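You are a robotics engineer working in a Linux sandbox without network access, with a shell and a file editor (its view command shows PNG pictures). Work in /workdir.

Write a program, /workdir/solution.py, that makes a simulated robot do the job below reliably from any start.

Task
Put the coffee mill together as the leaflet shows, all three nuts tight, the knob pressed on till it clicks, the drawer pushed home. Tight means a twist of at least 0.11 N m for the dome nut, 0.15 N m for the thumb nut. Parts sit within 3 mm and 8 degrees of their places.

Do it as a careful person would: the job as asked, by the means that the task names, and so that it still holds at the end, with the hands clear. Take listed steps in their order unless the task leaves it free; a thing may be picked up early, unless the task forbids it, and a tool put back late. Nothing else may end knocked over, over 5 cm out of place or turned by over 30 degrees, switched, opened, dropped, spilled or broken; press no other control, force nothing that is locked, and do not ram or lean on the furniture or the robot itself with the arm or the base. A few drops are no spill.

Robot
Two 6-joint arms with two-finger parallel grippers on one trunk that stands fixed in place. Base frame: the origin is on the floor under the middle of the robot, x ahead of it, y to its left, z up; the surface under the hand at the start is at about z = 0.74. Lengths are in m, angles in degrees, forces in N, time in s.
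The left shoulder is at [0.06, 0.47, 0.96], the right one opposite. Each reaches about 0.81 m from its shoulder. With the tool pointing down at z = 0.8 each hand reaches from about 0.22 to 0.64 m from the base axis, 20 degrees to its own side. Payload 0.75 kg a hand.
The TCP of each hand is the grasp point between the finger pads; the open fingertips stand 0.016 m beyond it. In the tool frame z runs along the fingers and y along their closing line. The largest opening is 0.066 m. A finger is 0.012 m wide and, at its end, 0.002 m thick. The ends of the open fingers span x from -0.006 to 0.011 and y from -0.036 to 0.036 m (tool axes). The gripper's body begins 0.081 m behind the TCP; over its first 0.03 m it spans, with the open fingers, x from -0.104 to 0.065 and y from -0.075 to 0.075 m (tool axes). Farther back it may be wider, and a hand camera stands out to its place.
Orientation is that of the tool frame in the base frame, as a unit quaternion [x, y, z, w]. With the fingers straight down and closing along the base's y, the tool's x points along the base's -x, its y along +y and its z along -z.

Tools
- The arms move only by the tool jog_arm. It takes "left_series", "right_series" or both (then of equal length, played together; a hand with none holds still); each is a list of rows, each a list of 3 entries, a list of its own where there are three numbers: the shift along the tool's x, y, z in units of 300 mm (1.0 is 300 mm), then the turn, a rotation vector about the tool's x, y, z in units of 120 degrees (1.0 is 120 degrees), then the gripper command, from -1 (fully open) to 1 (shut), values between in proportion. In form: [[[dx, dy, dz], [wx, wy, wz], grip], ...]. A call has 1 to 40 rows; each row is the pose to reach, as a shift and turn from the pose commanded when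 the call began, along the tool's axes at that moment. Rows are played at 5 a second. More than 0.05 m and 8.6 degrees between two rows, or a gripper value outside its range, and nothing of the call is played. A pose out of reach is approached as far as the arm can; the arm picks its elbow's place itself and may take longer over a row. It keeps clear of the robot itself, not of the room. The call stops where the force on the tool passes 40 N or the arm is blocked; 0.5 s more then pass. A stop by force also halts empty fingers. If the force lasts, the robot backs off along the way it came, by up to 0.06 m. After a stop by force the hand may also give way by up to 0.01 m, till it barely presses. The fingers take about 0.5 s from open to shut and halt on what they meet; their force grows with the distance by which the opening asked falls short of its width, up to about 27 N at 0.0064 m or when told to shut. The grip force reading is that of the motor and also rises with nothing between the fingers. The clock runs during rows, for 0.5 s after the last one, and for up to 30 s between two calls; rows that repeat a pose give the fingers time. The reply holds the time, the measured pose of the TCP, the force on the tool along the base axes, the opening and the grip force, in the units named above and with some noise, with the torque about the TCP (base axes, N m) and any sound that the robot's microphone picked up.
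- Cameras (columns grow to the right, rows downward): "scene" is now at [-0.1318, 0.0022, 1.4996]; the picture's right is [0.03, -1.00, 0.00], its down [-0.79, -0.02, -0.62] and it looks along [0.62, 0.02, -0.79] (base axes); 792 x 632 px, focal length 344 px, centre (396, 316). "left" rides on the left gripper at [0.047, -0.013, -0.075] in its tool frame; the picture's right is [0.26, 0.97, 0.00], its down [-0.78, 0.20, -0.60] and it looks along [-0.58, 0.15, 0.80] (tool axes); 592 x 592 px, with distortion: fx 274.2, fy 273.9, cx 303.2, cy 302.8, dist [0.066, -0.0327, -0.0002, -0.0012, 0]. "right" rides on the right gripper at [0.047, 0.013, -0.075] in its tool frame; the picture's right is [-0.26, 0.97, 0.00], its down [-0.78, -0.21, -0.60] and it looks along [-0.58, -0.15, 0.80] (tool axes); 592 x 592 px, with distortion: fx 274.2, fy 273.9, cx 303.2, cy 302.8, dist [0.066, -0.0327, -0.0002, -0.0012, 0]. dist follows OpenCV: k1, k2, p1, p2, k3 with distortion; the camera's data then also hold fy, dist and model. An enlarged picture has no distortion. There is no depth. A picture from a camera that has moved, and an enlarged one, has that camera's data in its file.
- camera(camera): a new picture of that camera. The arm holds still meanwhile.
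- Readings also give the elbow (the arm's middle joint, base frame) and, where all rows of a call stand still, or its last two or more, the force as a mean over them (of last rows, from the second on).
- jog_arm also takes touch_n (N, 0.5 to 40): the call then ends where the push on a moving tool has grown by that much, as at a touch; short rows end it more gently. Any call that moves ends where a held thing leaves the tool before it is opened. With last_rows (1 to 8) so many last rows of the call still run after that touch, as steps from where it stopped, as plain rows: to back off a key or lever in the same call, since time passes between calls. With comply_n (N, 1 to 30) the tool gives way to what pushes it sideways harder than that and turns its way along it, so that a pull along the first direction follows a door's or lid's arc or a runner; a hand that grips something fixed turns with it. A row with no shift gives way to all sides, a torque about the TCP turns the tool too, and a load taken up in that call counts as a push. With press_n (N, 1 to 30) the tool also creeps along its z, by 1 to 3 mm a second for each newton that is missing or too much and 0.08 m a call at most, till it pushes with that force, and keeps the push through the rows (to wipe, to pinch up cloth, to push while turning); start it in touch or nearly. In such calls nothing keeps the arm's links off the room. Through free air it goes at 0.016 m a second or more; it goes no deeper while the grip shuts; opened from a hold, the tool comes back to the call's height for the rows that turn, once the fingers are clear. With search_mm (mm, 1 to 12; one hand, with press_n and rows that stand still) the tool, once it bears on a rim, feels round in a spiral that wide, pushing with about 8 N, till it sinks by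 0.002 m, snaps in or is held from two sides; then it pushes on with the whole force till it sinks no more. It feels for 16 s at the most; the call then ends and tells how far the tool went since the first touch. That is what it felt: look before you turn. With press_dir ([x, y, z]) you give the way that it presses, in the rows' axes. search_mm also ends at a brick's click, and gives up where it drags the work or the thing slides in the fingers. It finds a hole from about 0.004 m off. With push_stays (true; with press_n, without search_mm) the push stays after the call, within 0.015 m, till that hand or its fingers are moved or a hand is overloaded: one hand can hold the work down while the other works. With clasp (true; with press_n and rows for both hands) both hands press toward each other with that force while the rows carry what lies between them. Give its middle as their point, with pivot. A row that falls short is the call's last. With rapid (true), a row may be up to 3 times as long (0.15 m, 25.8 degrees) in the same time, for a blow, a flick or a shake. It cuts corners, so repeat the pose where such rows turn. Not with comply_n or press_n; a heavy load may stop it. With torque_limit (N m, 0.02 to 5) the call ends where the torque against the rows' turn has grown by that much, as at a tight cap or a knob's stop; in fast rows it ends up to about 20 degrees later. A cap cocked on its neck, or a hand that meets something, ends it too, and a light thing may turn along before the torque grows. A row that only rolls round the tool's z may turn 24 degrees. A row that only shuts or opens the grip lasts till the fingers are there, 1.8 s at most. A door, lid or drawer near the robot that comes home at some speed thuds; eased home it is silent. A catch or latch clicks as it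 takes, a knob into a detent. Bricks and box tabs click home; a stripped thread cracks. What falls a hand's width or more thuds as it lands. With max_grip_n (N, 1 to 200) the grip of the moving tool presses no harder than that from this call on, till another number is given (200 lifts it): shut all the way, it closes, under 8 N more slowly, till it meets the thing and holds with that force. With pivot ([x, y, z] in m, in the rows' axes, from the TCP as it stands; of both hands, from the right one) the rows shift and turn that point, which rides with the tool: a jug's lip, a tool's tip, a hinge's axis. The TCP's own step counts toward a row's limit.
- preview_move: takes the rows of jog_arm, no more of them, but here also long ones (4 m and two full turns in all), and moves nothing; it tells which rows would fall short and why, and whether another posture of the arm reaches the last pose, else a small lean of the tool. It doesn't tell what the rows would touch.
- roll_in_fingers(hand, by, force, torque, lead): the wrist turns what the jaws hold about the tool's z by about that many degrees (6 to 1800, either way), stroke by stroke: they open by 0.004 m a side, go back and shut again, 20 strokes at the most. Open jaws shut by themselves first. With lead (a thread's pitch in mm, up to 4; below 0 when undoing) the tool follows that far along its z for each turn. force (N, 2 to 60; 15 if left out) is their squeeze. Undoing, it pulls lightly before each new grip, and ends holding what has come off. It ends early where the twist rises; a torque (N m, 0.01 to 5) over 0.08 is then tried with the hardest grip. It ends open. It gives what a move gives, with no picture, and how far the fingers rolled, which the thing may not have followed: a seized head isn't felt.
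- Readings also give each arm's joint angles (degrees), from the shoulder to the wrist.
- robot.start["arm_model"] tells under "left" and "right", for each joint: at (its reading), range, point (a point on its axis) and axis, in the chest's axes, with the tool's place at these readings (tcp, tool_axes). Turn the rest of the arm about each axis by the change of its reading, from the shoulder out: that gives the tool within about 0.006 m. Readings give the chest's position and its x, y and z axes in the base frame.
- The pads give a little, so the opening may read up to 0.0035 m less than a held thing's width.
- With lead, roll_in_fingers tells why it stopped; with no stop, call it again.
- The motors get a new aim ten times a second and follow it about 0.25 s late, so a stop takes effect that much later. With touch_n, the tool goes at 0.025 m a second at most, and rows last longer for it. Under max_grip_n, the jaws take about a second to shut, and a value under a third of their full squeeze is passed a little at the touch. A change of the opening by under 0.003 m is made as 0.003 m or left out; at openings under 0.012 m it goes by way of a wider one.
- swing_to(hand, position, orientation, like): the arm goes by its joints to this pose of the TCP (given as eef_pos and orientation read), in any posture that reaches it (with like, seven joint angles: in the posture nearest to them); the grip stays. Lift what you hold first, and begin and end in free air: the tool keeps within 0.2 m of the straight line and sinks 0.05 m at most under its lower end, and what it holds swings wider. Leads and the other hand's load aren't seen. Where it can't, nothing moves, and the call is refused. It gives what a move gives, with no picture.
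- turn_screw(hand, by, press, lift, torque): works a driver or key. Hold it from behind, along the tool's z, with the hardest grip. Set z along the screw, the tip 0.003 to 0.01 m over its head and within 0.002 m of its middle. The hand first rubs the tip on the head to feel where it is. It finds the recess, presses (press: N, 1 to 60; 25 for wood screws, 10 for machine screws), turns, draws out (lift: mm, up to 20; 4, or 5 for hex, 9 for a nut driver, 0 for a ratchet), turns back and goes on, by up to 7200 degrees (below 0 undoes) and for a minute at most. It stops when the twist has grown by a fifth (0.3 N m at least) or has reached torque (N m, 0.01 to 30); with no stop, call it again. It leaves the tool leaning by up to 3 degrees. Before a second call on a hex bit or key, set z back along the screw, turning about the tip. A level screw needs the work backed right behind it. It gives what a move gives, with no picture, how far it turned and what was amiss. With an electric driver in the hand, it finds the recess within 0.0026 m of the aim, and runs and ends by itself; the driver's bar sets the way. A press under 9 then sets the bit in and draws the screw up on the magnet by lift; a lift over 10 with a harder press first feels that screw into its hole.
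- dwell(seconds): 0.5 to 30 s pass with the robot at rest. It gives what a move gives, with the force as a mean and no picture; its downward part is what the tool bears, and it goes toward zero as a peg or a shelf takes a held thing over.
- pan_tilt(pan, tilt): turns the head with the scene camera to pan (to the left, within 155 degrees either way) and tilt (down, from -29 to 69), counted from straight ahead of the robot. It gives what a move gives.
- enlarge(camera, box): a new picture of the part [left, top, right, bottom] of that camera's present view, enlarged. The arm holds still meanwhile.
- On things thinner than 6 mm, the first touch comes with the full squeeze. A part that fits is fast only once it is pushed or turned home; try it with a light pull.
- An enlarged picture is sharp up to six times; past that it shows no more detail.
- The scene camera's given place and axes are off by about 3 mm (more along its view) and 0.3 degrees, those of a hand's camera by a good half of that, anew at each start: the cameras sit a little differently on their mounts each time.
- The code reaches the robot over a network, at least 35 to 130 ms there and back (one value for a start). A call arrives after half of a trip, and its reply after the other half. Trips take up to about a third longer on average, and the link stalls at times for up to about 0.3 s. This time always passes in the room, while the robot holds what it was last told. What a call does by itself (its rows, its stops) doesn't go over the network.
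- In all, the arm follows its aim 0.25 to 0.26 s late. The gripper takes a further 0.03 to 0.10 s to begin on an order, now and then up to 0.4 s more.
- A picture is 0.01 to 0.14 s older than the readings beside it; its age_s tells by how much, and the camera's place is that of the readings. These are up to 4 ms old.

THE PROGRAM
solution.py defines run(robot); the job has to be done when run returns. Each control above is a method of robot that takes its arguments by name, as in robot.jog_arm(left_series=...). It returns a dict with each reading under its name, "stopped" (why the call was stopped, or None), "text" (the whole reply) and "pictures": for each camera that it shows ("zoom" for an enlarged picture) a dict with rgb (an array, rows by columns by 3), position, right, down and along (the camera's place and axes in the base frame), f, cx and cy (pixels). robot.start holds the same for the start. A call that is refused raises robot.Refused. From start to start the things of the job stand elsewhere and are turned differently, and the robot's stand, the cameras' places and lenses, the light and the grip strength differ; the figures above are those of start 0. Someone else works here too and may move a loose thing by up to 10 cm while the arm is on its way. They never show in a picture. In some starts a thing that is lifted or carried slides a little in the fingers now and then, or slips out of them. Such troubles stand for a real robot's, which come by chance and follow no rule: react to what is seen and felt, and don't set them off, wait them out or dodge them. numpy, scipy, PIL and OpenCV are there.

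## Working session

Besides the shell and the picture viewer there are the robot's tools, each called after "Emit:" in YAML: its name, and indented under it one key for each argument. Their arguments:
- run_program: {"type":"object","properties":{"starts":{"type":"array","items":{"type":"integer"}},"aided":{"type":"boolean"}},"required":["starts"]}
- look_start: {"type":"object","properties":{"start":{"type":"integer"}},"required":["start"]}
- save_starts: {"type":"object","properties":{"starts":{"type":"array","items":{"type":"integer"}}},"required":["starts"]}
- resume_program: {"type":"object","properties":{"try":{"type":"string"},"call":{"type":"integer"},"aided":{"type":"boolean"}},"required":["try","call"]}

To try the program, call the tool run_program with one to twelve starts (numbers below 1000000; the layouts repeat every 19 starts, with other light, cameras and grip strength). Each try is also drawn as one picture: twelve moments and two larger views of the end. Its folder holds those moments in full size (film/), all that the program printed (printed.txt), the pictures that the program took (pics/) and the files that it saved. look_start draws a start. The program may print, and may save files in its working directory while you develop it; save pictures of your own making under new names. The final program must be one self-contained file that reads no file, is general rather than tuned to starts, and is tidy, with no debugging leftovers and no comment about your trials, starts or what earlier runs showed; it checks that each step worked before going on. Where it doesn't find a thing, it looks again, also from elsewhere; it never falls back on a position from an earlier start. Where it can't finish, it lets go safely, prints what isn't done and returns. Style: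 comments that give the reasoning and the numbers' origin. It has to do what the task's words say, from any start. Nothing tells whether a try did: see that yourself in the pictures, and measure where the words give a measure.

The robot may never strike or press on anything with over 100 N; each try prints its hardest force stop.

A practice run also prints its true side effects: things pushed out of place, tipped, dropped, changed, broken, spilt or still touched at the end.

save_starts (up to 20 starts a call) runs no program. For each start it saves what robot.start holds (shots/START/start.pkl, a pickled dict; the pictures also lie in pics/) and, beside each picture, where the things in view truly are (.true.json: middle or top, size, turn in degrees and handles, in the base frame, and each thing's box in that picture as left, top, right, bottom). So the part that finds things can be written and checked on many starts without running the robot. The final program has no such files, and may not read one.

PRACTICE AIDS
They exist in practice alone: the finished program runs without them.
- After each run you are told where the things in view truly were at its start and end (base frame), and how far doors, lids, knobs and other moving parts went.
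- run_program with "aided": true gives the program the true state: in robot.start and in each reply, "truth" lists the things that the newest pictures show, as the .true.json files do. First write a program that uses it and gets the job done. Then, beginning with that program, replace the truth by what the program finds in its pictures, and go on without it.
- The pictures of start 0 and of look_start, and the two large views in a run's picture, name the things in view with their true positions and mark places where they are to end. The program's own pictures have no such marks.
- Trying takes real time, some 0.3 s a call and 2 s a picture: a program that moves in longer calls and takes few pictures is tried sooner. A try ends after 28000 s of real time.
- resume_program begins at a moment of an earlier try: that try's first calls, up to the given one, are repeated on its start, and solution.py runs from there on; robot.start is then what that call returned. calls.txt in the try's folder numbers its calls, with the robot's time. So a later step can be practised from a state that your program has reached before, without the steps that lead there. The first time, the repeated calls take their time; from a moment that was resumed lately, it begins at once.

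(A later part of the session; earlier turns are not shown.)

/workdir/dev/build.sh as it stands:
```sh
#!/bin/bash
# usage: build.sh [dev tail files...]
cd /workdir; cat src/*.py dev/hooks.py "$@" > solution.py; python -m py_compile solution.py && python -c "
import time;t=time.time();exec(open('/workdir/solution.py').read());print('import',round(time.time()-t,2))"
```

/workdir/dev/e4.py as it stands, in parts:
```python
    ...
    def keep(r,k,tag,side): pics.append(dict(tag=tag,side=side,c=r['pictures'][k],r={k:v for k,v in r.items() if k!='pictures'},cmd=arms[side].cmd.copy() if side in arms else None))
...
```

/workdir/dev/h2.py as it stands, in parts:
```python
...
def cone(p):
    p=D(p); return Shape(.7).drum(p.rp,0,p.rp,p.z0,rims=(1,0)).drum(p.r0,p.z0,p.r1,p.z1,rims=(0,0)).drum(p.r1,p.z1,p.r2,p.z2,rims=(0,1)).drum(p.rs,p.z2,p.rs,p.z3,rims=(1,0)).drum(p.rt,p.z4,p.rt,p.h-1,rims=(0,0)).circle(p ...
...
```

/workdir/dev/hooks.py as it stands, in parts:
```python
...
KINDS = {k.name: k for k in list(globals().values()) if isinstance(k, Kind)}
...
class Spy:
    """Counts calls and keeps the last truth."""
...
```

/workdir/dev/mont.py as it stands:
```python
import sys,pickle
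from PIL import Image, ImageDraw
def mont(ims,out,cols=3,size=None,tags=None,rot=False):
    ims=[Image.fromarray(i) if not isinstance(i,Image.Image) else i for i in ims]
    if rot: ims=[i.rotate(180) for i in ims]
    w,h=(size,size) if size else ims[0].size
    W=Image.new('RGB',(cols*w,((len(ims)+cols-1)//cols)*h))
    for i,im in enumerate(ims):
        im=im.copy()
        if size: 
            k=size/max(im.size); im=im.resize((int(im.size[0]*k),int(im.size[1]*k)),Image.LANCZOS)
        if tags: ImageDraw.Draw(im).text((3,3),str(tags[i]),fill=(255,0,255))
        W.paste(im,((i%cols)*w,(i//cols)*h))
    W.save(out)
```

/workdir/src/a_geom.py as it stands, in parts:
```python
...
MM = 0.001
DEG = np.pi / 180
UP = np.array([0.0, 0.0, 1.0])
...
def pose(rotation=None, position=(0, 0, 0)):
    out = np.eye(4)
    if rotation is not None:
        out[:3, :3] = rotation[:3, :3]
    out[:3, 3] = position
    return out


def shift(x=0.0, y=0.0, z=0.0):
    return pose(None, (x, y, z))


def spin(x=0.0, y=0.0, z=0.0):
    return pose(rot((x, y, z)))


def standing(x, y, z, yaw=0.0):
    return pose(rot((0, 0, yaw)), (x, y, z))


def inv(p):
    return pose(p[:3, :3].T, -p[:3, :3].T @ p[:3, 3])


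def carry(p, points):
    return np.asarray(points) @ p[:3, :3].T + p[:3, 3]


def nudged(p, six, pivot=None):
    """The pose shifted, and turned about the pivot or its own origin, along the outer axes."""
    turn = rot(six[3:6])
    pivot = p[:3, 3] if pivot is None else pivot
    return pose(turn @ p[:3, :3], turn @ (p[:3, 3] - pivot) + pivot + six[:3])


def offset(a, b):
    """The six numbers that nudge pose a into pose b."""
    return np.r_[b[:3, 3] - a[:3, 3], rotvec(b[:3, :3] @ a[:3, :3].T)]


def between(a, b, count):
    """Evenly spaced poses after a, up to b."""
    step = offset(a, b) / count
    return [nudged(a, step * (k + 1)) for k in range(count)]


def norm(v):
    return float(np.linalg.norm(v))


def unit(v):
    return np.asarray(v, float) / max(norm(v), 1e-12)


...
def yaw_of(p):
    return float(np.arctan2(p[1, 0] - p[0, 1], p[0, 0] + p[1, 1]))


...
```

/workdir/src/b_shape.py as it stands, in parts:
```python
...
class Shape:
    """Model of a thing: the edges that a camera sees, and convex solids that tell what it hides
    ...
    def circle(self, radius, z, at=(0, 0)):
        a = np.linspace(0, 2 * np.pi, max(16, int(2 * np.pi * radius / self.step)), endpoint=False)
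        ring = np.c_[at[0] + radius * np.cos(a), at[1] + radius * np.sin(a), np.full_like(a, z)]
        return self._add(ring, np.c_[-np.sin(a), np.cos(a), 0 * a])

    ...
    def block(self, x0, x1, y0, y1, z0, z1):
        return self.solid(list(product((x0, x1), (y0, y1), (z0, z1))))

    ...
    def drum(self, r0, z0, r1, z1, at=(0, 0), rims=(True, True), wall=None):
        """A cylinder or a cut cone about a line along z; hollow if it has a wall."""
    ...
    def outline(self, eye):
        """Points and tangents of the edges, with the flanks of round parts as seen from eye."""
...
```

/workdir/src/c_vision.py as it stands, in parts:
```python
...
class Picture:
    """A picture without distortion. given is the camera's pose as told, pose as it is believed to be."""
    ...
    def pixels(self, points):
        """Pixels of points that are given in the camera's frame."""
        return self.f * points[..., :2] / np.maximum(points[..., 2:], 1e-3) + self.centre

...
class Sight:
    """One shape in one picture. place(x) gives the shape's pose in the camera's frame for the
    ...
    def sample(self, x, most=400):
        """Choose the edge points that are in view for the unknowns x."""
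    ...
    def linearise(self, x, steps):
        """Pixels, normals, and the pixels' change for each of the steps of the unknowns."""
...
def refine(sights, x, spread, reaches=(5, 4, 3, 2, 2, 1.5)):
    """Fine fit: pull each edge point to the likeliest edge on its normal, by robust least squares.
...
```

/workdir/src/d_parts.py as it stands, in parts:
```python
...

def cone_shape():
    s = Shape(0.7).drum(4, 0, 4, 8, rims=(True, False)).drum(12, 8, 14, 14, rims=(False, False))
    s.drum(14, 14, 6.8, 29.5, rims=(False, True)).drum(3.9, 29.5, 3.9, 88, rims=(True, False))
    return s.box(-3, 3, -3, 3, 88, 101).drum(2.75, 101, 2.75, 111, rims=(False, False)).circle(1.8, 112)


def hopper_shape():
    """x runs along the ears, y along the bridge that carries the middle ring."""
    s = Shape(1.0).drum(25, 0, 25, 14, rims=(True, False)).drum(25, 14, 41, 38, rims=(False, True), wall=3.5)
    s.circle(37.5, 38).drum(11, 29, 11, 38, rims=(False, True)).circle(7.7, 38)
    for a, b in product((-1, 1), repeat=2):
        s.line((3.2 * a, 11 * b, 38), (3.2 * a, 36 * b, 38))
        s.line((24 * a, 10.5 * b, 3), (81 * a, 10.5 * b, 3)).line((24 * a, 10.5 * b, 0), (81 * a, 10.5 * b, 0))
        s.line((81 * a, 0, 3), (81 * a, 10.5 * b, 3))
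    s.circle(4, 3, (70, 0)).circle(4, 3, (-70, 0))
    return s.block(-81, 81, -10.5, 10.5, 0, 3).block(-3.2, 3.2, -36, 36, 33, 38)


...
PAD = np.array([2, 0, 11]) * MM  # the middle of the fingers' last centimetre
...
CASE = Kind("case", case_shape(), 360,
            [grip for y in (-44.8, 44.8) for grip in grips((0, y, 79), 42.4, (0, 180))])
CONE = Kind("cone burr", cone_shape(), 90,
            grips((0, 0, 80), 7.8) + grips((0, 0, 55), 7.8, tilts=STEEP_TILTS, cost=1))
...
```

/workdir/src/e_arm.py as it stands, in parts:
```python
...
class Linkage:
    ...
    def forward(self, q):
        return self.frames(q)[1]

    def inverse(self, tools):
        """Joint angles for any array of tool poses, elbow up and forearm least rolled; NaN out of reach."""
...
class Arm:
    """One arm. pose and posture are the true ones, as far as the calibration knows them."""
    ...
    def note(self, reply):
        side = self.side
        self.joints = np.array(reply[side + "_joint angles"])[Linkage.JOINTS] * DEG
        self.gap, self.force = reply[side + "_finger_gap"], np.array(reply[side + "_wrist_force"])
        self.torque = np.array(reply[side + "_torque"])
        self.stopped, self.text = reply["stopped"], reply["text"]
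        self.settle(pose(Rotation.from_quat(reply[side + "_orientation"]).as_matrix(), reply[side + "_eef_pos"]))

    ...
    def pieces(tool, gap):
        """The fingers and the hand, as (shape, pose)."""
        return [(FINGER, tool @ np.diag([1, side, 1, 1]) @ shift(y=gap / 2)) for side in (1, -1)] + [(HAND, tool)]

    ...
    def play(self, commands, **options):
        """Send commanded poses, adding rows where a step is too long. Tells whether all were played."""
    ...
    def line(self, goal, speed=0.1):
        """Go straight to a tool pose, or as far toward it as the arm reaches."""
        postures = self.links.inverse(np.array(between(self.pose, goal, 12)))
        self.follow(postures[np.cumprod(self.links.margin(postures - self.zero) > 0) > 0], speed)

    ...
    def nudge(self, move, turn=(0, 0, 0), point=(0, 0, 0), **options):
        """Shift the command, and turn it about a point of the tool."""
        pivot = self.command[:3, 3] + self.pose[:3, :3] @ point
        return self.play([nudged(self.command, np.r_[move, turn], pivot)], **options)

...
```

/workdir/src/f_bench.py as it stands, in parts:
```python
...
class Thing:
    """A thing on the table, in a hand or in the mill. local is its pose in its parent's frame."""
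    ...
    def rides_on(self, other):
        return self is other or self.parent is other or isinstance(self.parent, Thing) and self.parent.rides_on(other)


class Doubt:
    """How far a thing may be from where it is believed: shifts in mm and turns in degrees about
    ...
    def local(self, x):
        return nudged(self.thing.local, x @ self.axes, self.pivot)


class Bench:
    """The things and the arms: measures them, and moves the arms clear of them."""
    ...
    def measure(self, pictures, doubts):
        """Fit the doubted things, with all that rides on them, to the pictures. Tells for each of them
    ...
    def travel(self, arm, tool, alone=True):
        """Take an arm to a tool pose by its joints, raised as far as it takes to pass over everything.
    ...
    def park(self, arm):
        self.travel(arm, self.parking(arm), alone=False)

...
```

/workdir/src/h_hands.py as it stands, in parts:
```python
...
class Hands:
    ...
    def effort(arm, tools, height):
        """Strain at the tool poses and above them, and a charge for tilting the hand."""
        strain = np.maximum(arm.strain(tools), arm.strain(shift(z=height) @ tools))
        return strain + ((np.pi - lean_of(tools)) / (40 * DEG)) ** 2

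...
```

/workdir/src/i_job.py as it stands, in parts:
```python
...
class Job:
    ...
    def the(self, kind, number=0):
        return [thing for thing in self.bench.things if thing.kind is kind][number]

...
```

```bash
cd /workdir; cat > dev/rf.py <<'E'
"""offline refit: from rf import *; b,pics,doubts,d=load('020_start1',13); show(b,pics,'/tmp/a.png')"""
import sys,json,glob,os
sys.path.insert(0,'/workdir/dev')
from mont import mont
from PIL import Image
exec(''.join(open(f).read() for f in sorted(glob.glob('/workdir/src/*.py')))+open('/workdir/dev/hooks.py').read())
os.makedirs('/tmp/rf',exist_ok=True); os.chdir('/tmp/rf')
def picture(path):
    d=json.load(open(path)); d['rgb']=np.array(Image.open(path[:-5]+'.png').convert('RGB')); return Picture(d)
class A:
    parent=None; pieces=staticmethod(Arm.pieces)
def load(run,n,src=None):
    d=pickle.load(open(f'/workdir/runs/{run}/fit{n:03d}.pkl','rb'))
    metas={f:json.load(open(f)) for f in glob.glob(f'/workdir/runs/{src or run}/pics/*.json') if 'true' not in f}
    pics=[]
    for P,G,f,c in d['cams']:
        best=min(metas,key=lambda k:norm(np.array(metas[k]['position'])-G[:3,3])*1000+abs(metas[k]['f']-f)+abs(metas[k]['cx']-.5-c[0])+norm(np.array(metas[k]['along'])-G[:3,2])*100)
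        p=picture(best); p.pose=P; p.path=best; pics.append(p)
    b=Bench.__new__(Bench); b.arms=[]
    for side,P,gap in d['arms']:
        a=A(); a.side,a.pose,a.local,a.gap=side,P,P,gap; b.arms.append(a)
    b.things=[Thing(KINDS[k],l) for k,l,_ in d['things']]
    for t,(_,_,p) in zip(b.things,d['things']): t.parent=None if p is None else b.things[p] if isinstance(p,int) else b.arms[p=='right']
    b.robot=type('R',(),dict(pics=0,calls=0,t=0,truth=d['truth']))()
    doubts=[]
    for i,axes,spread,pivot,x in d['doubts']:
        D=Doubt.__new__(Doubt); D.thing,D.axes,D.spread,D.pivot,D.x=b.things[i],axes,spread,pivot,x; doubts.append(D)
    b.the=lambda k,n=0:[t for t in b.things if t.kind is k][n]
    return b,pics,doubts,d
def applied(doubts):
    for D in doubts: D.thing.local=D.local(D.x)
def overlay(b,p,only=None,k=1):
    im=cv2.resize(p.rgb,None,fx=k,fy=k,interpolation=cv2.INTER_CUBIC); back=inv(p.pose)
    hands=[(s,lambda x,at=back@at:at,MM) for a in b.arms for s,at in a.pieces(a.pose,a.gap)[:2]]
    for t in b.placed:
        if only and t.kind not in only: continue
        s=Sight(p,t.kind.shape,lambda x,t=t:back@t.pose,[(o.kind.shape,lambda x,o=o:back@o.pose,.4*MM) for o in b.placed if o is not t]+hands)
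        s.sample(None)
        for u in np.rint((p.pixels(carry(back@t.pose,s.points))+.5)*k-.5).astype(int): im[max(u[1],0):u[1]+2,max(u[0],0):u[0]+2]=(0,255,0)
    return im
def show(b,pics,out='/tmp/a.png',**k): mont([overlay(b,p,**k) for p in pics],out,len(pics))
def truth(d): return [(t['name'],t['centre'],t['yaw'],t['tilt'],t['foot_top_z']) for t in d['truth']]
E
cat > /tmp/t.py <<'E'
import sys; sys.path.insert(0,'/workdir/dev')
from rf import *
b,pics,D,d=load('020_start1',13); cone=b.the(CONE); case=b.the(CASE)
cone.local=standing(0,0,.060,(-124-147)*DEG)
print(yaw_of(D[1].local(D[1].x))/DEG)
b.measure(pics,[D[0],Doubt(cone,(.1,.1,.01),(1,1,20))]); print(yaw_of(cone.local)/DEG)
ims=[overlay(b,pics[1])]
b,pics,D,d=load('020_start1',11); applied(D); ims.append(overlay(b,pics[0])); print([t for t in truth(d) if 'cone' in t[0]], b.the(CONE).pose[:3,3], yaw_of(b.the(CONE).pose)/DEG)
mont(ims,'/tmp/a.png',2,size=800)
E
python /tmp/t.py
```

```text
90.43471014500494
 fit 1 call 0 t 0: case [-0.2 0.1 0.6] [ 0.1 -0.2 -0.1]; cone burr [-0.1 -0.  0. ] [-0.1 -0.8 2. ] | case:0.98(384)/0.92(156) cone:0.90(115)/0.66(319)
90.96926348195586
[('cone burr', [0.433, 0.292, 0.796], -53.0, 0, [0.74, 0.852])] [0.4 0.3 0.7] -52.55893546256453
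```

View /tmp/a.png

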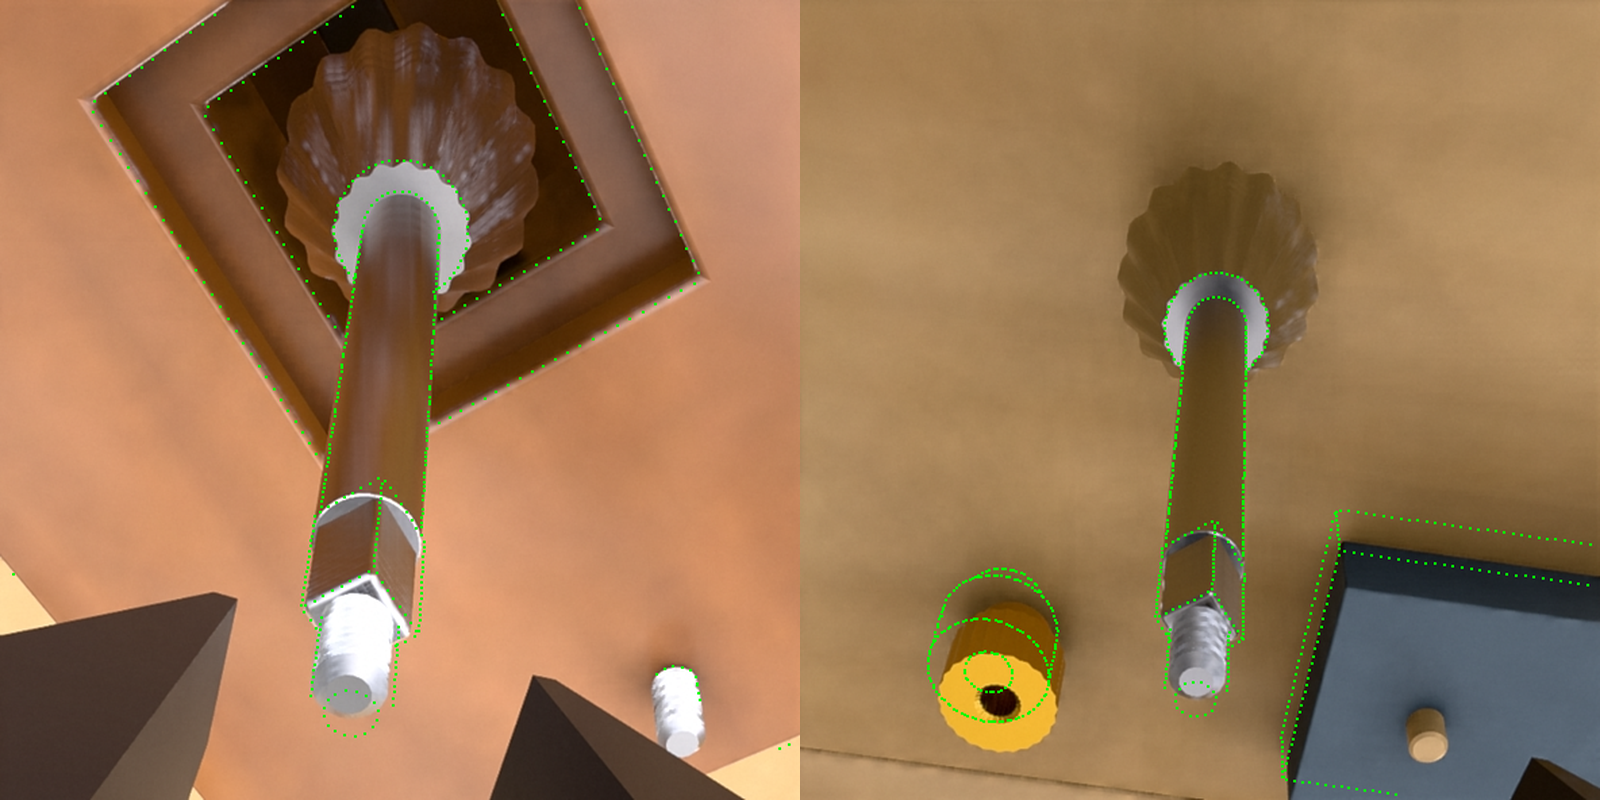

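```bash
cd /workdir; cat >> dev/rf.py <<'E'
def sights_of(b,pictures,doubts):
    ends=np.cumsum([len(d.spread) for d in doubts]); slots={d.thing:(d,slice(e-len(d.spread),e)) for d,e in zip(doubts,ends)}
    def where(t,x):
        local=slots[t][0].local(x[slots[t][1]]) if t in slots else t.local
        return local if t.parent is None else where(t.parent,x)@local
    out=[]
    for p in pictures:
        back=inv(p.pose); places={t:lambda x,t=t,back=back:back@where(t,x) for t in b.placed}
        hands=[(s,lambda x,at=back@at:at,MM) for a in b.arms for s,at in a.pieces(a.pose,a.gap)[:2]]
        for t in b.placed:
            if any(t.rides_on(r) for r in slots):
                s=Sight(p,t.kind.shape,places[t],[(o.kind.shape,pl,.4*MM) for o,pl in places.items() if o is not t]+hands); s.kind=t.kind; out.append(s)
    return out,np.concatenate([d.spread for d in doubts])
def bundle(kind,make,P,free,fits,reach=(6,5,4,3,2.5,2,1.5,1.5),sig=2.0):
    """fits: list of (bench,pics,doubts); fits the shape parameters of kind and each fit's unknowns"""
    P=dict(P); P0=dict(P); X=[np.zeros(sum(len(d.spread) for d in f[2])) for f in fits]
    for r in reach:
        kind.shape=sh=make(P); pert=[make({**P,k:P[k]+1e-4}) for k in free]
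        H=np.eye(len(free))/sig**2; bb=np.array([P0[k]-P[k] for k in free])/sig**2; keep=[]
        for gi,f in enumerate(fits):
            sights,sp=sights_of(*f); X[gi]=x=refine(sights,X[gi],sp,reaches=(r,)*2)[0]
            A=np.eye(len(x)); a=-x/sp; B=np.zeros((len(x),len(free)))
            for s in sights:
                if s.support==0: continue
                found,w=s.found; here=s.place(x); eye=inv(here)[:3,3]
                px,n,rates=s.linearise(x,np.diag(sp)); e=((found-px)*n).sum(1)/3; Dm=np.zeros((len(px),len(free)))
                if s.kind is kind:
                    p0=sh.outline(eye)[0]
                    for j,q in enumerate(pert):
                        p1=q.outline(eye)[0]
                        if len(p1)==len(p0): Dm[:,j]=((s.picture.pixels(carry(here,p1[s.index]))-s.picture.pixels(carry(here,p0[s.index])))*n).sum(1)/1e-4/3
                Jx=np.einsum('ni,nik->nk',n,rates)/3
                A+=Jx.T@(Jx*w[:,None]); a+=Jx.T@(w*e); B+=Jx.T@(Dm*w[:,None]); H+=Dm.T@(Dm*w[:,None]); bb+=Dm.T@(w*e)
            H-=B.T@np.linalg.solve(A,B); bb-=B.T@np.linalg.solve(A,a); keep.append((A,a,B,sp))
        dd=np.linalg.solve(H,bb); dd*=min(1,1.5/np.abs(dd).max())
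        for k,v in zip(free,dd): P[k]+=float(v)
        for gi,(A,a,B,sp) in enumerate(keep): X[gi]=X[gi]+np.linalg.solve(A,a-B@dd)*sp
    print(' '.join(f'{k}={P[k]:.2f}({s:.2f})' for k,s in zip(free,np.sqrt(np.diag(np.linalg.inv(H))))))
    kind.shape=make(P)
    for f,x in zip(fits,X):
        i=0
        for d in f[2]: v=x[i:i+len(d.spread)]; i+=len(v); d.thing.local=d.local(v); print('  ',d.thing.kind.name,(v@d.axes)[:3]/MM,(v@d.axes)[3:]/DEG,end='')
        print()
    return P
E
cat > /tmp/t.py <<'E'
import sys; sys.path.insert(0,'/workdir/dev')
from rf import *
def make(P):
    g=type('G',(),P)
    s = Shape(0.7).drum(4, 0, 4, 12, rims=(True, False)).drum(g.rb, g.zb, g.rc, g.zc, rims=(True, True)).drum(g.rs, g.zc, g.rs, g.zs, rims=(True, True))
    for a,b in product((-1,1),repeat=2):
        s.line((g.h*a,0,g.zq),(g.h*a,2.4*b,g.zq)).line((0,g.h*a,g.zq),(2.4*b,g.h*a,g.zq)).line((g.k*a,g.k*b,g.zs+1),(g.k*a,g.k*b,g.zq-1))
    s.block(-2.7,2.7,-2.7,2.7,g.zs,g.zq-.3)
    return s.drum(g.rt, g.zq, g.rt, g.zt, rims=(False, False)).circle(g.re, g.ze)
P=dict(rb=14,zb=13,rc=6.8,zc=29.5,rs=3.9,zs=88,h=2.8,k=2.8,zq=100,rt=2.6,zt=108,re=1.3,ze=110)
fits=[]
b,pics,D,d=load('020_start1',13); cone=b.the(CONE); cone.local=standing(0,0,.060,90*DEG); fits.append((b,pics,[D[0],Doubt(cone,(.2,.2,.01),(1,1,3))]))
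for run,n in (('020_start1',11),('020_start8',10)):
    b,pics,D,d=load(run,n); applied(D); fits.append((b,pics,[Doubt(b.the(CONE),(3,3,1.5),(.5,.5,3))]))
for run,n in (('020_start1',12),('020_start8',11)):
    b,pics,D,d=load(run,n); applied(D); fits.append((b,pics,D))
bundle(CONE,make,P,list(P),fits)
mont([overlay(f[0],f[1][-1]) for f in fits[:4]],'/tmp/a.png',2,size=700)
E
python /tmp/t.py
```

```text
rb=13.89(0.07) zb=13.66(0.66) rc=6.86(0.06) zc=31.17(0.63) rs=3.96(0.03) zs=90.23(0.73) h=2.84(0.09) k=2.65(0.05) zq=101.11(0.72) rt=2.52(0.07) zt=108.00(2.00) re=1.52(0.07) ze=109.83(0.69)
   case [-0.2  0.1  0.5] [-0.  -0.2 -0. ]   cone burr [-0.2 -0.1  0. ] [ 0.2 -0.2 -0. ]
   cone burr [-0.6 -0.1  0. ] [-0.1  0.2 -0.2]
   cone burr [-0.7  0.   0.8] [0.1 0.5 0.9]
   cone burr [0.  0.1 0.4] [ 0.1  0.6 -0.8]   case [ 0. -0.  0.] [0. 0. 0.]
   cone burr [ 0.1  0.1 -0.1] [0.2 0.3 0.6]   case [ 0.   0.  -0.1] [-0.2  0.  -0. ]
```

View /tmp/a.png

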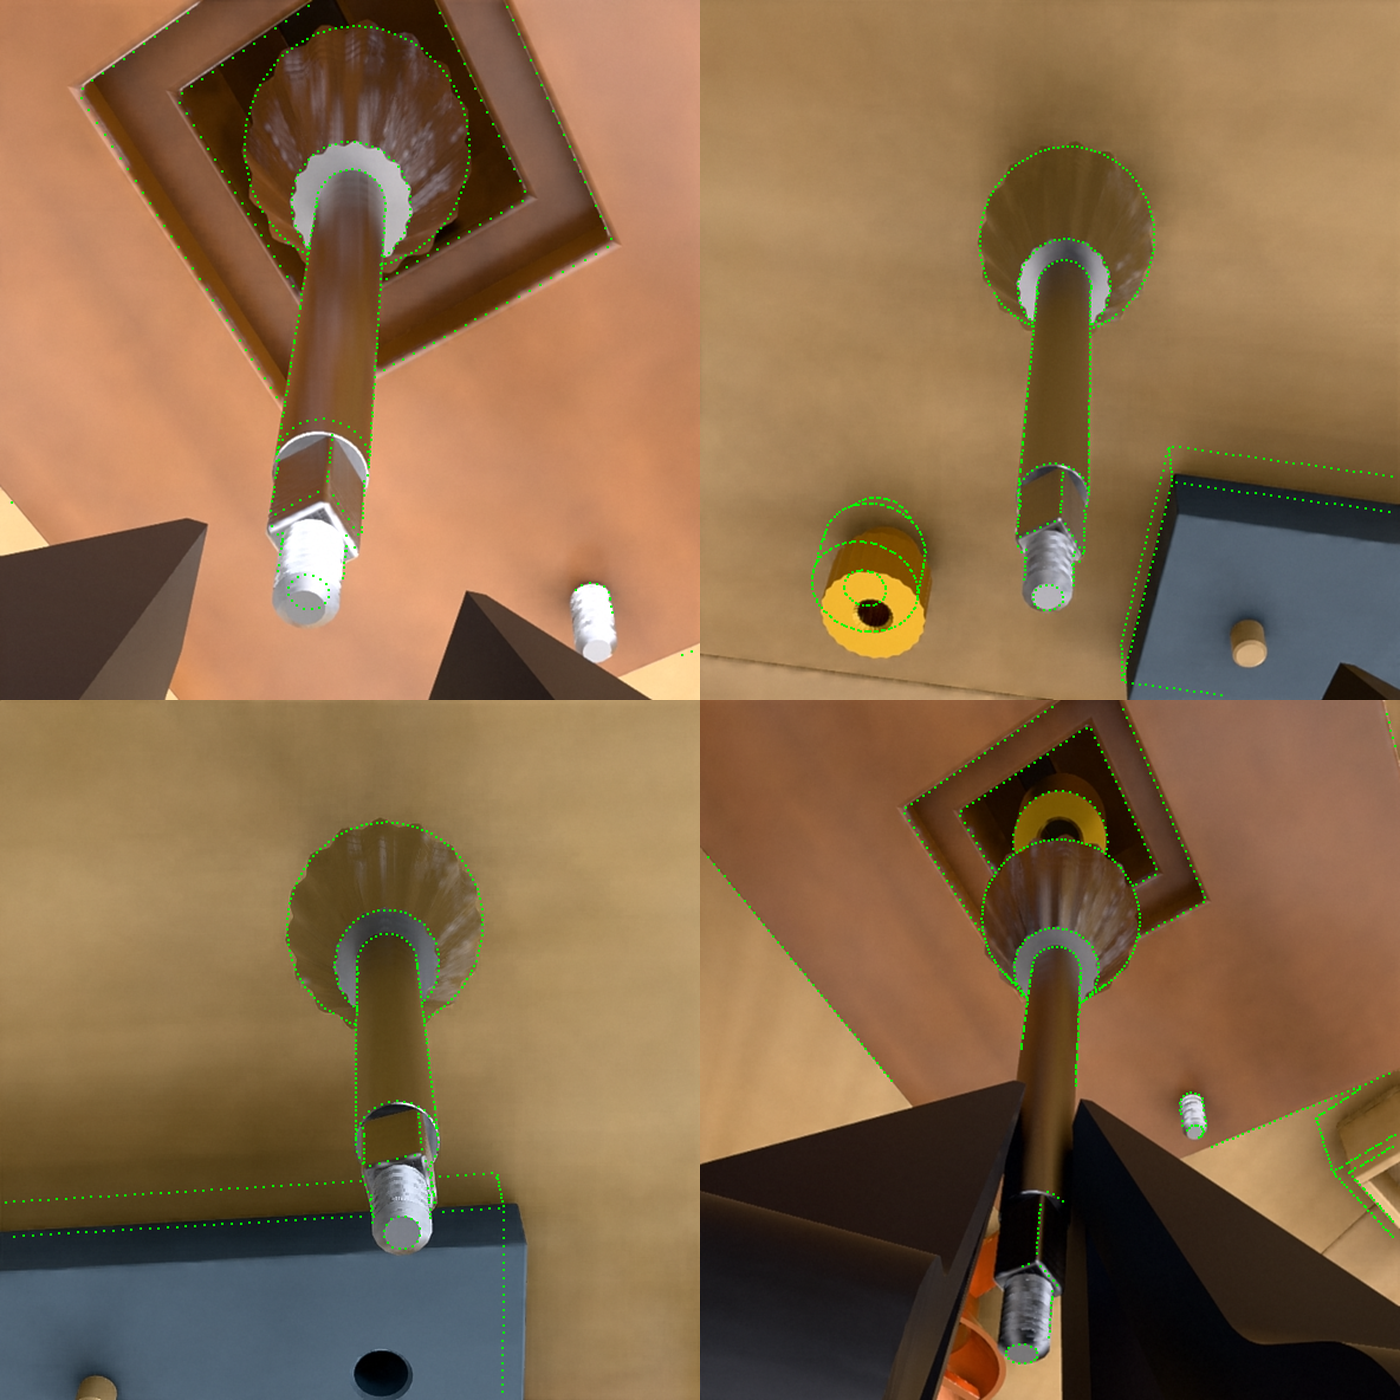

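```bash
cd /workdir; sed -i 's/^P=dict(rb.*/P=dict(rb=13.9,zb=15.8,rc=6.86,zc=33.3,rs=3.96,zs=92.4,h=2.84,k=2.65,zq=103.3,rt=2.52,zt=110,re=1.52,ze=112)/; s/bundle(CONE,make,P,list(P),fits)/bundle(CONE,make,P,[k for k in P if k not in ("ze","zt")],fits,reach=(8,6,5,4,3,2,1.5,1.5))/; s/^mont.*//' /tmp/t.py; cat >> /tmp/t.py <<'E'
ims=[overlay(fits[0][0],fits[0][1][1])]
for n in (13,14,15):
    b,pics,D,d=load('020_start8',n); applied(D); ims.append(overlay(b,pics[-1]))
mont(ims,'/tmp/a.png',2,size=650)
E
python /tmp/t.py
```

```text
rb=13.86(0.07) zb=14.81(0.60) rc=6.85(0.05) zc=32.21(0.47) rs=3.94(0.03) zs=92.66(0.28) h=2.80(0.07) k=2.64(0.04) zq=103.09(0.27) rt=2.51(0.06) re=1.62(0.08)
   case [-0.2  0.1  0.6] [ 0.2 -0.1 -0.1]   cone burr [-0.1 -0.2  0. ] [ 0.4 -0.1 -0.4]
   cone burr [-0.6 -0.1 -0.8] [-0.1 -0.2 -0.3]
   cone burr [-0.8  0.1  0.4] [0.1 0.3 0.9]
   cone burr [0.4 0.  0.6] [ 0.1  0.7 -0.6]   case [ 0. -0.  0.] [ 0.  0. -0.]
   cone burr [0.2 0.1 0.1] [0.3 0.5 0.5]   case [ 0.   0.1 -0.1] [-0.2  0.  -0. ]
```

View /tmp/a.png

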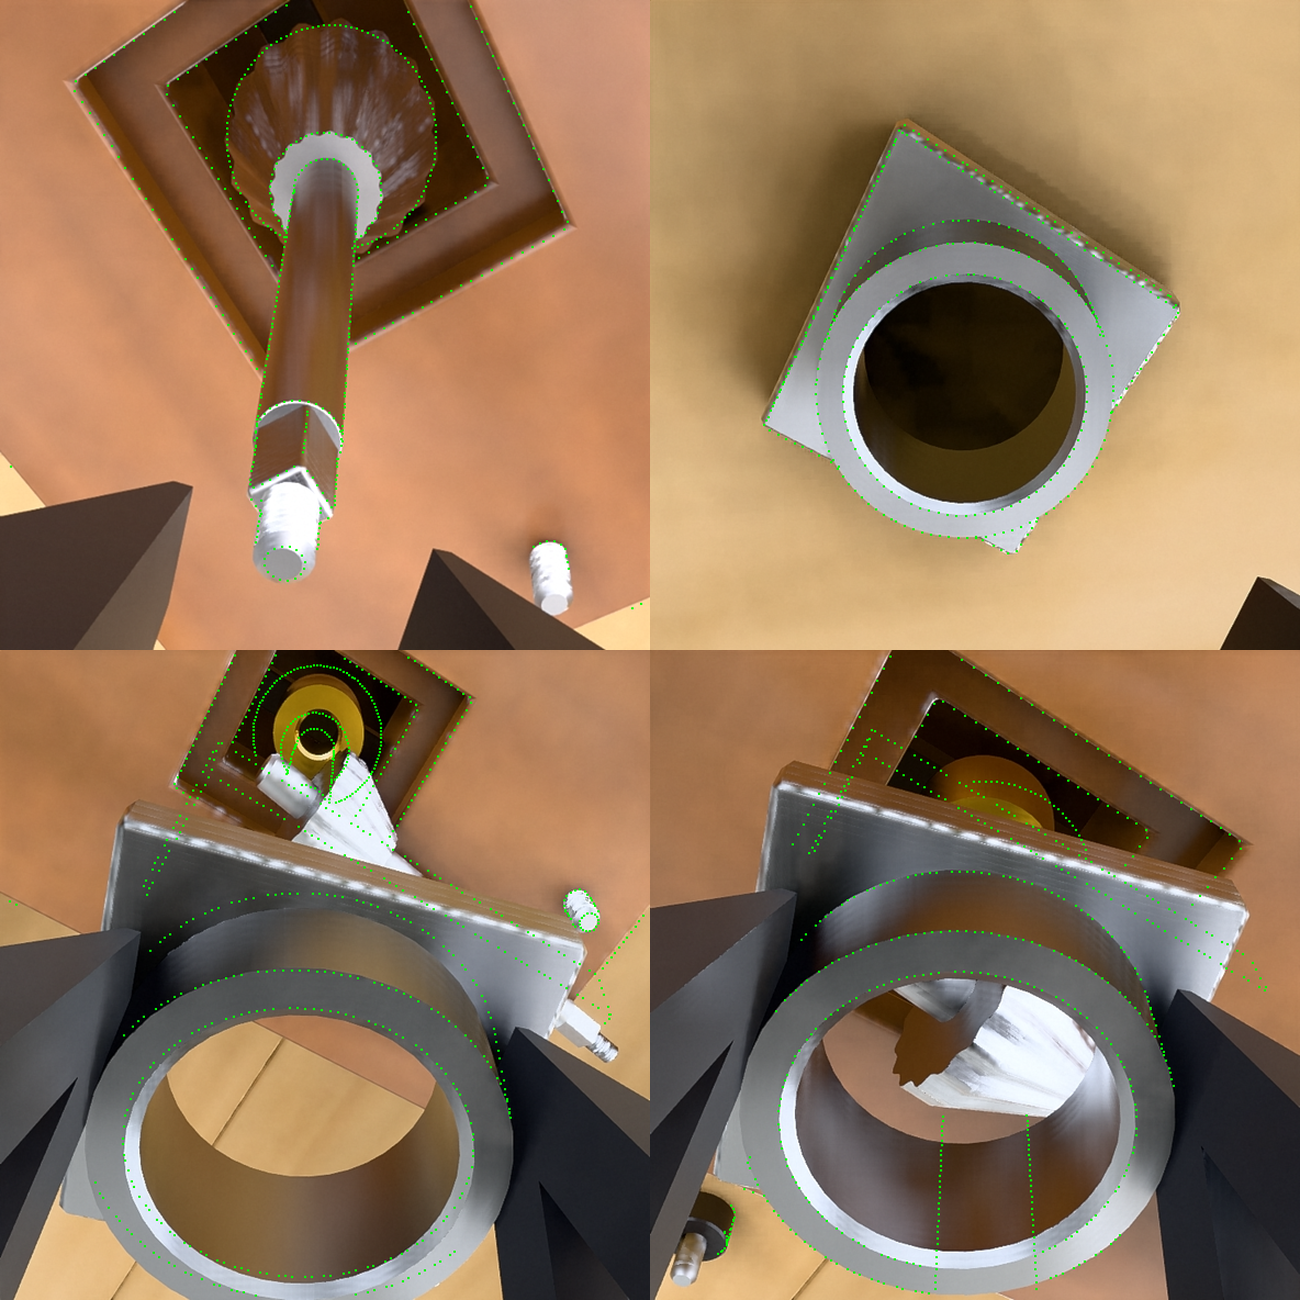

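```bash
cd /workdir; python - <<'E'
s=open('src/d_parts.py').read()
a=s.index('def cone_shape'); b=s.index('def hopper_shape')
s=s[:a]+'''def cone_shape():
    s = Shape(0.7).drum(4, 0, 4, 12, rims=(True, False)).drum(13.9, 14.8, 6.85, 32.2).drum(3.95, 32.2, 3.95, 92.6)
    for a, b in product((-1, 1), repeat=2):
        s.line((2.8 * a, 0, 103), (2.8 * a, 2.4 * b, 103)).line((0, 2.8 * a, 103), (2.4 * b, 2.8 * a, 103))
        s.line((2.65 * a, 2.65 * b, 93.5), (2.65 * a, 2.65 * b, 102))
    return s.block(-2.7, 2.7, -2.7, 2.7, 92.6, 102.7).drum(2.5, 103, 2.5, 111, rims=(False, False)).circle(1.6, 112)


'''+s[b:]
open('src/d_parts.py','w').write(s)
E
cat > dev/x3.py <<'E'


def descend(arm, goal, point, v, log):
    way = -UP
    side = None
    for count in range(30):
        miss = arm.miss(goal, point); left = miss @ way
        across, turn = miss - left * way, offset(arm.pose, goal)[3:]
        radial = unit((arm.pose[:3, 3] - arm.links.shoulder) * [1, 1, 0]); tang = np.cross(UP, radial)
        log.append((left / MM, across @ radial / MM, across @ tang / MM, norm(turn) / DEG))
        if left < -4 * MM: break
        step = np.clip(0.45 * left, 1.8 * MM, 18 * MM)
        gain = 0.9 if count == 0 or norm(across) > 3 * MM else 0.45
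        turn = turn * (0.8 if norm(turn) > 0.8 * DEG else 0.3)
        move = way * step + gain * across
        if v in (2, 4):
            if side is None: side = radial * .3 - tang * np.sign(across @ tang) * .15
            now, nxt = max(left - MM, 0) * side, max(left - step - MM, 0) * side
            gain = 0.9 if count == 0 or norm(across + now) > 3 * MM else 0.45
            move = way * step + gain * (across + now) + (nxt - now)
        new = nudged(arm.command, np.r_[move, turn], arm.command[:3, 3] + arm.pose[:3, :3] @ point)
        if v in (1, 3, 4):
            d = arm.links.inverse(nudged(arm.pose, np.r_[move, turn], carry(arm.pose, point))) - arm.posture
            lead = arm.links.inverse(arm.command) - arm.links.inverse(arm.read)
            E = np.array([.15, 0, .3, 0, 0, 0] if v != 3 else [.15, 0, .3, .15, .15, .15]) * DEG
            jump = np.sign(d) * np.maximum(E - np.sign(d) * lead, 0) * (E > 0) * np.clip(np.abs(d) / (np.array([.04, 1, .08, .15, .15, .15]) * DEG), 0, 1) * .8
            new = arm.links.forward(arm.links.inverse(new) + jump)
        arm.play([new])


def run(robot):
    robot = Spy(robot)
    job = Job(robot); bench = job.bench; rng = np.random.default_rng(int(robot.start['left_eef_pos'][0] * 1e4))
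    for arm in bench.arms: bench.park(arm)
    out = []
    for arm in bench.arms:
        for n in range(9):
            while True:
                goal = standing(rng.uniform(.29, .4), rng.uniform(-.1, .12) * (1 if arm.side == 'left' else -1), rng.uniform(.87, .94), rng.uniform(-3, 3)) @ spin(y=np.pi - rng.choice([0, 0, 15, 30]) * DEG)
                if job.hands.effort(arm, goal, .045) < 3: break
            point = PAD + inv(goal)[:3, :3] @ [0, 0, -rng.choice([.01, .01, .04])]
            off = np.r_[rng.normal(size=2) * 2 * MM, 0, rng.normal(size=3) * DEG]
            for v in range(5):
                bench.travel(arm, shift(z=.036) @ nudged(goal, off)); log = []
                descend(arm, goal, point, v, log); out.append((arm.side, n, v, log))
    pickle.dump(out, open('desc.pkl', 'wb'))
E
dev/build.sh dev/x3.py
```

```text
import 0.76
```

Emit:
run_program:
  starts: [0,8]
  aided: true

```text
start 0: the program ran to its end; ended at 774 s after 756 calls; force stops 0; side effects: none; picture: runs/021_start0/film.png
truly, at the start (base frame, m): mill case middle [0.414, 0.022, 0.786], turned -87.0 degrees; cone burr middle [0.498, 0.165, 0.796], turned 35.0 degrees; ring burr middle [0.309, 0.328, 0.751], turned 58.0 degrees; bean hopper middle [0.627, -0.275, 0.759], turned -20.0 degrees; shaft bush middle [0.598, 0.236, 0.749], turned 125.0 degrees; burr spring middle [0.45, 0.328, 0.748], turned -17.0 degrees; thrust collar middle [0.415, -0.384, 0.744], turned -62.0 degrees; mill crank middle [0.352, -0.258, 0.752], turned -51.0 degrees; grounds drawer middle [0.344, 0.219, 0.76], turned -8.0 degrees; thumb nut middle [0.413, 0.407, 0.751], turned 20.0 degrees; dome nut middle [0.357, -0.137, 0.748], turned 158.0 degrees; crank knob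 middle [0.459, -0.146, 0.753], turned -41.0 degrees; parts block middle [0.5, 0.39, 0.752], turned -90.0 degrees
truly, at the end (base frame, m): mill case middle [0.414, 0.022, 0.786], turned -87.0 degrees; cone burr middle [0.498, 0.165, 0.796], turned 35.0 degrees; ring burr middle [0.309, 0.328, 0.751], turned 58.0 degrees; bean hopper middle [0.627, -0.275, 0.759], turned -20.0 degrees; shaft bush middle [0.598, 0.236, 0.749], turned 125.0 degrees; burr spring middle [0.45, 0.328, 0.748], turned -17.0 degrees; thrust collar middle [0.415, -0.384, 0.744], turned -62.0 degrees; mill crank middle [0.352, -0.258, 0.752], turned -51.0 degrees; grounds drawer middle [0.344, 0.219, 0.76], turned -8.0 degrees; thumb nut middle [0.413, 0.407, 0.751], turned 20.0 degrees; thumb nut middle [0.526, -0.028, 0.751], turned 21.0 degrees; dome nut middle [0.357, -0.137, 0.748], turned 158.0 degrees; crank knob middle [0.459, -0.146, 0.753], turned -41.0 degrees; parts block middle [0.5, 0.39, 0.752], turned -90.0 degrees; coffee mill leaflet middle [0.791, 0.051, 0.873], turned -91.0 degrees

start 8: the program ran to its end; ended at 843 s after 784 calls; force stops 0; side effects: none; picture: runs/021_start8/film.png
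truly, at the start (base frame, m): mill case middle [0.427, 0.036, 0.786], turned -2.0 degrees; cone burr middle [0.426, 0.439, 0.796], turned -79.0 degrees; ring burr middle [0.329, 0.29, 0.751], turned -37.0 degrees; bean hopper middle [0.535, -0.197, 0.759], turned 170.0 degrees; shaft bush middle [0.555, 0.45, 0.749], turned -99.0 degrees; thrust collar middle [0.331, -0.296, 0.744], turned -112.0 degrees; mill crank middle [0.324, -0.089, 0.752], turned 25.0 degrees; grounds drawer middle [0.507, 0.215, 0.76], turned 117.0 degrees; thumb nut middle [0.368, 0.413, 0.751], turned -153.0 degrees; thumb nut middle [0.404, -0.184, 0.751], turned -144.0 degrees; dome nut middle [0.328, -0.415, 0.748], turned -48.0 degrees; crank knob middle [0.5, -0.427, 0.753], turned -70.0 degrees; parts block middle [0.5, 0.39, 0.752], turned -90.0 degrees
truly, at the end (base frame, m): mill case middle [0.427, 0.036, 0.786], turned -2.0 degrees; cone burr middle [0.426, 0.439, 0.796], turned -79.0 degrees; ring burr middle [0.329, 0.29, 0.751], turned -37.0 degrees; bean hopper middle [0.535, -0.197, 0.759], turned 170.0 degrees; shaft bush middle [0.555, 0.45, 0.749], turned -99.0 degrees; burr spring middle [0.507, 0.508, 0.748], turned -128.0 degrees; thrust collar middle [0.331, -0.296, 0.744], turned -112.0 degrees; mill crank middle [0.324, -0.089, 0.752], turned 25.0 degrees; grounds drawer middle [0.507, 0.215, 0.76], turned 117.0 degrees; thumb nut middle [0.368, 0.413, 0.751], turned -153.0 degrees; thumb nut middle [0.404, -0.184, 0.751], turned -144.0 degrees; dome nut middle [0.328, -0.415, 0.748], turned -48.0 degrees; crank knob middle [0.5, -0.427, 0.753], turned -70.0 degrees; parts block middle [0.5, 0.39, 0.752], turned -90.0 degrees; coffee mill leaflet middle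 [0.771, 0.021, 0.873], turned -82.0 degrees
```

```bash
cd /workdir; cat > dev/d1.py <<'E'
import pickle,glob,sys,numpy as np
np.set_printoptions(precision=2,suppress=True,linewidth=200)
R=sum([pickle.load(open(f,'rb')) for f in glob.glob(f'/workdir/runs/{sys.argv[1]}_*/desc.pkl')],[])
for v in sorted({r[2] for r in R}):
    L=[np.array(r[3]) for r in R if r[2]==v]
    at=lambda z:np.array([[np.interp(-z,-l[:,0],l[:,k]) for k in (1,2,3)] for l in L])
    for z in (4,0,-3):
        a=at(z); d=np.hypot(a[:,0],a[:,1])
        print(v,'z',z,'mean',a.mean(0),'sd',a.std(0),'|d| med,p90,max',np.percentile(d,[50,90,100]),'steps',np.mean([len(l) for l in L]).round(1))
E
python dev/d1.py 021
```

```text
0 z 4 mean [-0.48  0.19  0.3 ] sd [0.49 0.57 0.27] |d| med,p90,max [0.87 1.33 1.56] steps 9.2
0 z 0 mean [0.01 0.11 0.3 ] sd [0.37 0.55 0.22] |d| med,p90,max [0.5  1.1  1.44] steps 9.2
0 z -3 mean [0.16 0.05 0.28] sd [0.61 0.64 0.19] |d| med,p90,max [0.68 1.31 2.43] steps 9.2
1 z 4 mean [0.25 0.2  0.37] sd [0.95 0.47 0.23] |d| med,p90,max [0.65 2.   2.89] steps 8.4
1 z 0 mean [0.57 0.15 0.35] sd [0.77 0.45 0.25] |d| med,p90,max [0.69 1.6  2.79] steps 8.4
1 z -3 mean [ 0.51 -0.1   0.35] sd [0.72 0.49 0.25] |d| med,p90,max [0.6  1.62 2.71] steps 8.4
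2 z 4 mean [-2.1   0.16  0.4 ] sd [0.71 1.25 0.22] |d| med,p90,max [2.43 3.34 4.11] steps 8.3
2 z 0 mean [-0.68  0.11  0.4 ] sd [0.84 0.91 0.27] |d| med,p90,max [1.01 2.36 3.49] steps 8.3
2 z -3 mean [-0.24  0.03  0.42] sd [0.71 0.77 0.3 ] |d| med,p90,max [0.76 1.6  2.8 ] steps 8.3
3 z 4 mean [-0.02 -0.1   0.33] sd [0.8  0.45 0.26] |d| med,p90,max [0.73 1.29 2.35] steps 8.4
3 z 0 mean [ 0.35 -0.07  0.31] sd [0.72 0.41 0.25] |d| med,p90,max [0.5  1.35 2.39] steps 8.4
3 z -3 mean [ 0.37 -0.    0.31] sd [0.81 0.48 0.26] |d| med,p90,max [0.62 1.64 2.53] steps 8.4
4 z 4 mean [-1.51  0.    0.42] sd [0.96 1.09 0.23] |d| med,p90,max [1.69 2.7  5.71] steps 8.0
4 z 0 mean [-0.25  0.15  0.45] sd [0.81 0.68 0.27] |d| med,p90,max [0.63 1.48 4.19] steps 8.0
4 z -3 mean [0.06 0.17 0.46] sd [0.69 0.6  0.31] |d| med,p90,max [0.62 1.27 3.08] steps 8.0
```

```bash
cd /workdir; grep -ln swing_to dev/*.py; grep -n "touch_n\|press_n\|comply_n\|rapid" dev/*.py | cut -c1-200; cat dev/e9.py dev/f2.py dev/f9.py | cut -c1-220
```

```text
import pickle
np.set_printoptions(precision=1, suppress=True, linewidth=200)
def run(robot):
    for side,sg in (('left',1),('right',-1)):
        a=Arm(robot,side)
        for i,(X,Y,Z,yaw,t,mode) in enumerate([(.32,0,.92,-50,0,0),(.32,0,.92,-50,0,1),(.32,0,.92,-50,0,2),(.38,0,.84,-20,0,1),(.3,.1,.80,-20,0,1)]):
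            C=standing(X,Y*sg,Z,yaw*sg*DEG)@spin(y=np.pi-t*DEG)
            q=a.reach(shift(z=.04)@C); up=np.array([0,-6*DEG,0,0,0,0])
            a.follow([a.posture+up,q+up,q])
            u=unit((C[:3,3]-a.links.shoulder)*[1,1,0]); B=np.array([u,np.cross(UP,u),UP]); out=[]
            for k in range(14):
                e=B@a.miss(C,(0,0,0)); g=0.5*(mode>0)*(k>1)
                d=B.T@np.r_[e[:2]*g,-.003]; n=3 if mode==2 else 1
                a.play([shift(*(d*(j+1)/n))@a.command for j in range(n)]); out.append(B@a.miss(C,(0,0,0))/MM)
            out=np.array(out); print(side,i,mode); print(' r',out[:,0]); print(' t',out[:,1]); print(' dz',np.diff(out[:,2]))
        a.follow([a.posture+2*up,a.reach(standing(.4,.42*sg,1.05)@spin(y=np.pi))])
__name__='x'
exec(open('/workdir/dev/f1.py').read())
out=pickle.load(open('/workdir/dev/f1.pkl','rb'))
case=make_case(P0); F=fingers(); groups=[]; meta=[]
def mk(p,W):
    pic=Picture(p['c']); tool=tool_of(p['r'],p['side']); mount=inv(tool)@pic.given
    return Sight(pic,case,lambda x:inv(nudged(tool,x)@mount)@W,[(F,lambda x:inv(mount),0.004)],most=800)
for st,(W,res) in out.items():
    for p,x,sup in res[::2]:
        s=mk(p,W); groups.append([[s],x,[.02]*3+[.1]*3]); s.picture._maps=None
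P={k:v+0.013 for k,v in P0.items()}; P['sx']=70; P['tz']=80
P=bundle(make_case,P,[k for k in P if k not in('sx',)],groups,8)
pickle.dump(P,open('/workdir/dev/caseP.pkl','wb'))
import sys; sys.path.insert(0,'/workdir/dev')
from base import *
start=pickle.load(open('/workdir/shots/0/start.pkl','rb'))
log=pickle.load(open('/workdir/runs/008_start0/e.pkl','rb'))
side='left'; k=Kin(start,side)
for i,l in enumerate(log):
    r=l['r']; q=np.radians(np.array(r[side+'_joint angles'])[IDX])
    qc=k.ik(l['cmd'],q); M,J=k.fk(q,True)
    w=M[:3,3]-0.2*M[:3,2]; Jw=J[:3]+np.cross(J[3:].T,w-M[:3,3]).T
    tau=Jw.T@np.array(r[side+'_wrist_force']); tw=J[3:].T@np.array(r[side+'_torque'])
    t=np.r_[tau[:3],tw[3:]]
    aim=q-t/np.array([43,265,227,10.4,37,10.4])
    A=k.fk(aim); e=(A[:3,3]-l['cmd'][:3,3])*1000; d=np.array([0.62,-0.785,0])
    D=inv(log[max(i-1,0)]['cmd'])@l['cmd']
    print(i,'row',(D[:3,3]/0.3).round(4),(np.degrees(logR(D[:3,:3]))/120).round(4),'aim-cmd',np.degrees(aim-qc).round(2),'rad %.1f tan %.1f z %.1f'%(e@d,e@[0.785,0.62,0],e[2]),'pitch %.2f'%np.degrees((aim-qc)[[1,2,4]].su
```

```bash
cd /workdir; cat > dev/x4.py <<'E'


def run(robot):
    robot = Spy(robot)
    job = Job(robot); bench = job.bench
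    for arm in bench.arms: bench.park(arm)
    arm = bench.arms[0]
    goal = standing(.34, .05, .9, -.8) @ spin(y=np.pi)
    radial = unit((goal[:3, 3] - arm.links.shoulder) * [1, 1, 0]); B = np.array([radial, np.cross(UP, radial), UP])
    def swing(p):
        r = robot.swing_to(hand=arm.side, position=p[:3, 3].tolist(), orientation=Rotation.from_matrix(p[:3, :3]).as_quat().tolist(), like=np.insert(arm.joints / DEG, 2, 0).tolist())
        arm.note(r); arm.command = p
    for mode in ('jog', 'swing', 'touch', 'rows', 'hold'):
        bench.travel(arm, shift(z=.04) @ goal); arm.nudge([0, 0, -.012]); out = []; t0 = robot.t
        for k in range(14):
            p = shift(z=-.002) @ arm.command
            if mode == 'jog': arm.play([p])
            if mode == 'swing': swing(p)
            if mode == 'touch': arm.play([p], touch_n=20)
            if mode == 'rows': arm.play(between(arm.command, p, 4))
            if mode == 'hold': arm.play([p] * 4)
            e = offset(goal, arm.pose); out.append(np.r_[B @ e[:3] / MM, B @ e[3:] / DEG])
        out = np.array(out); print(mode, robot.t - t0)
        for k, n in enumerate(['r', 't', 'dz', 'wr', 'wt', 'wz']): print(' ', n, (np.diff(out[:, k]) if n == 'dz' else out[:, k]).round(2).tolist())
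    bench.travel(arm, shift(z=.04) @ goal); arm.nudge([0, 0, -.012])
    for k in range(3):
        arm.play([arm.command] * 2, press_n=3); e = offset(goal, arm.pose); print(B @ e[:3] / MM, B @ e[3:] / DEG, arm.force)
E
dev/build.sh dev/x4.py
```

```text
import 1.02
```

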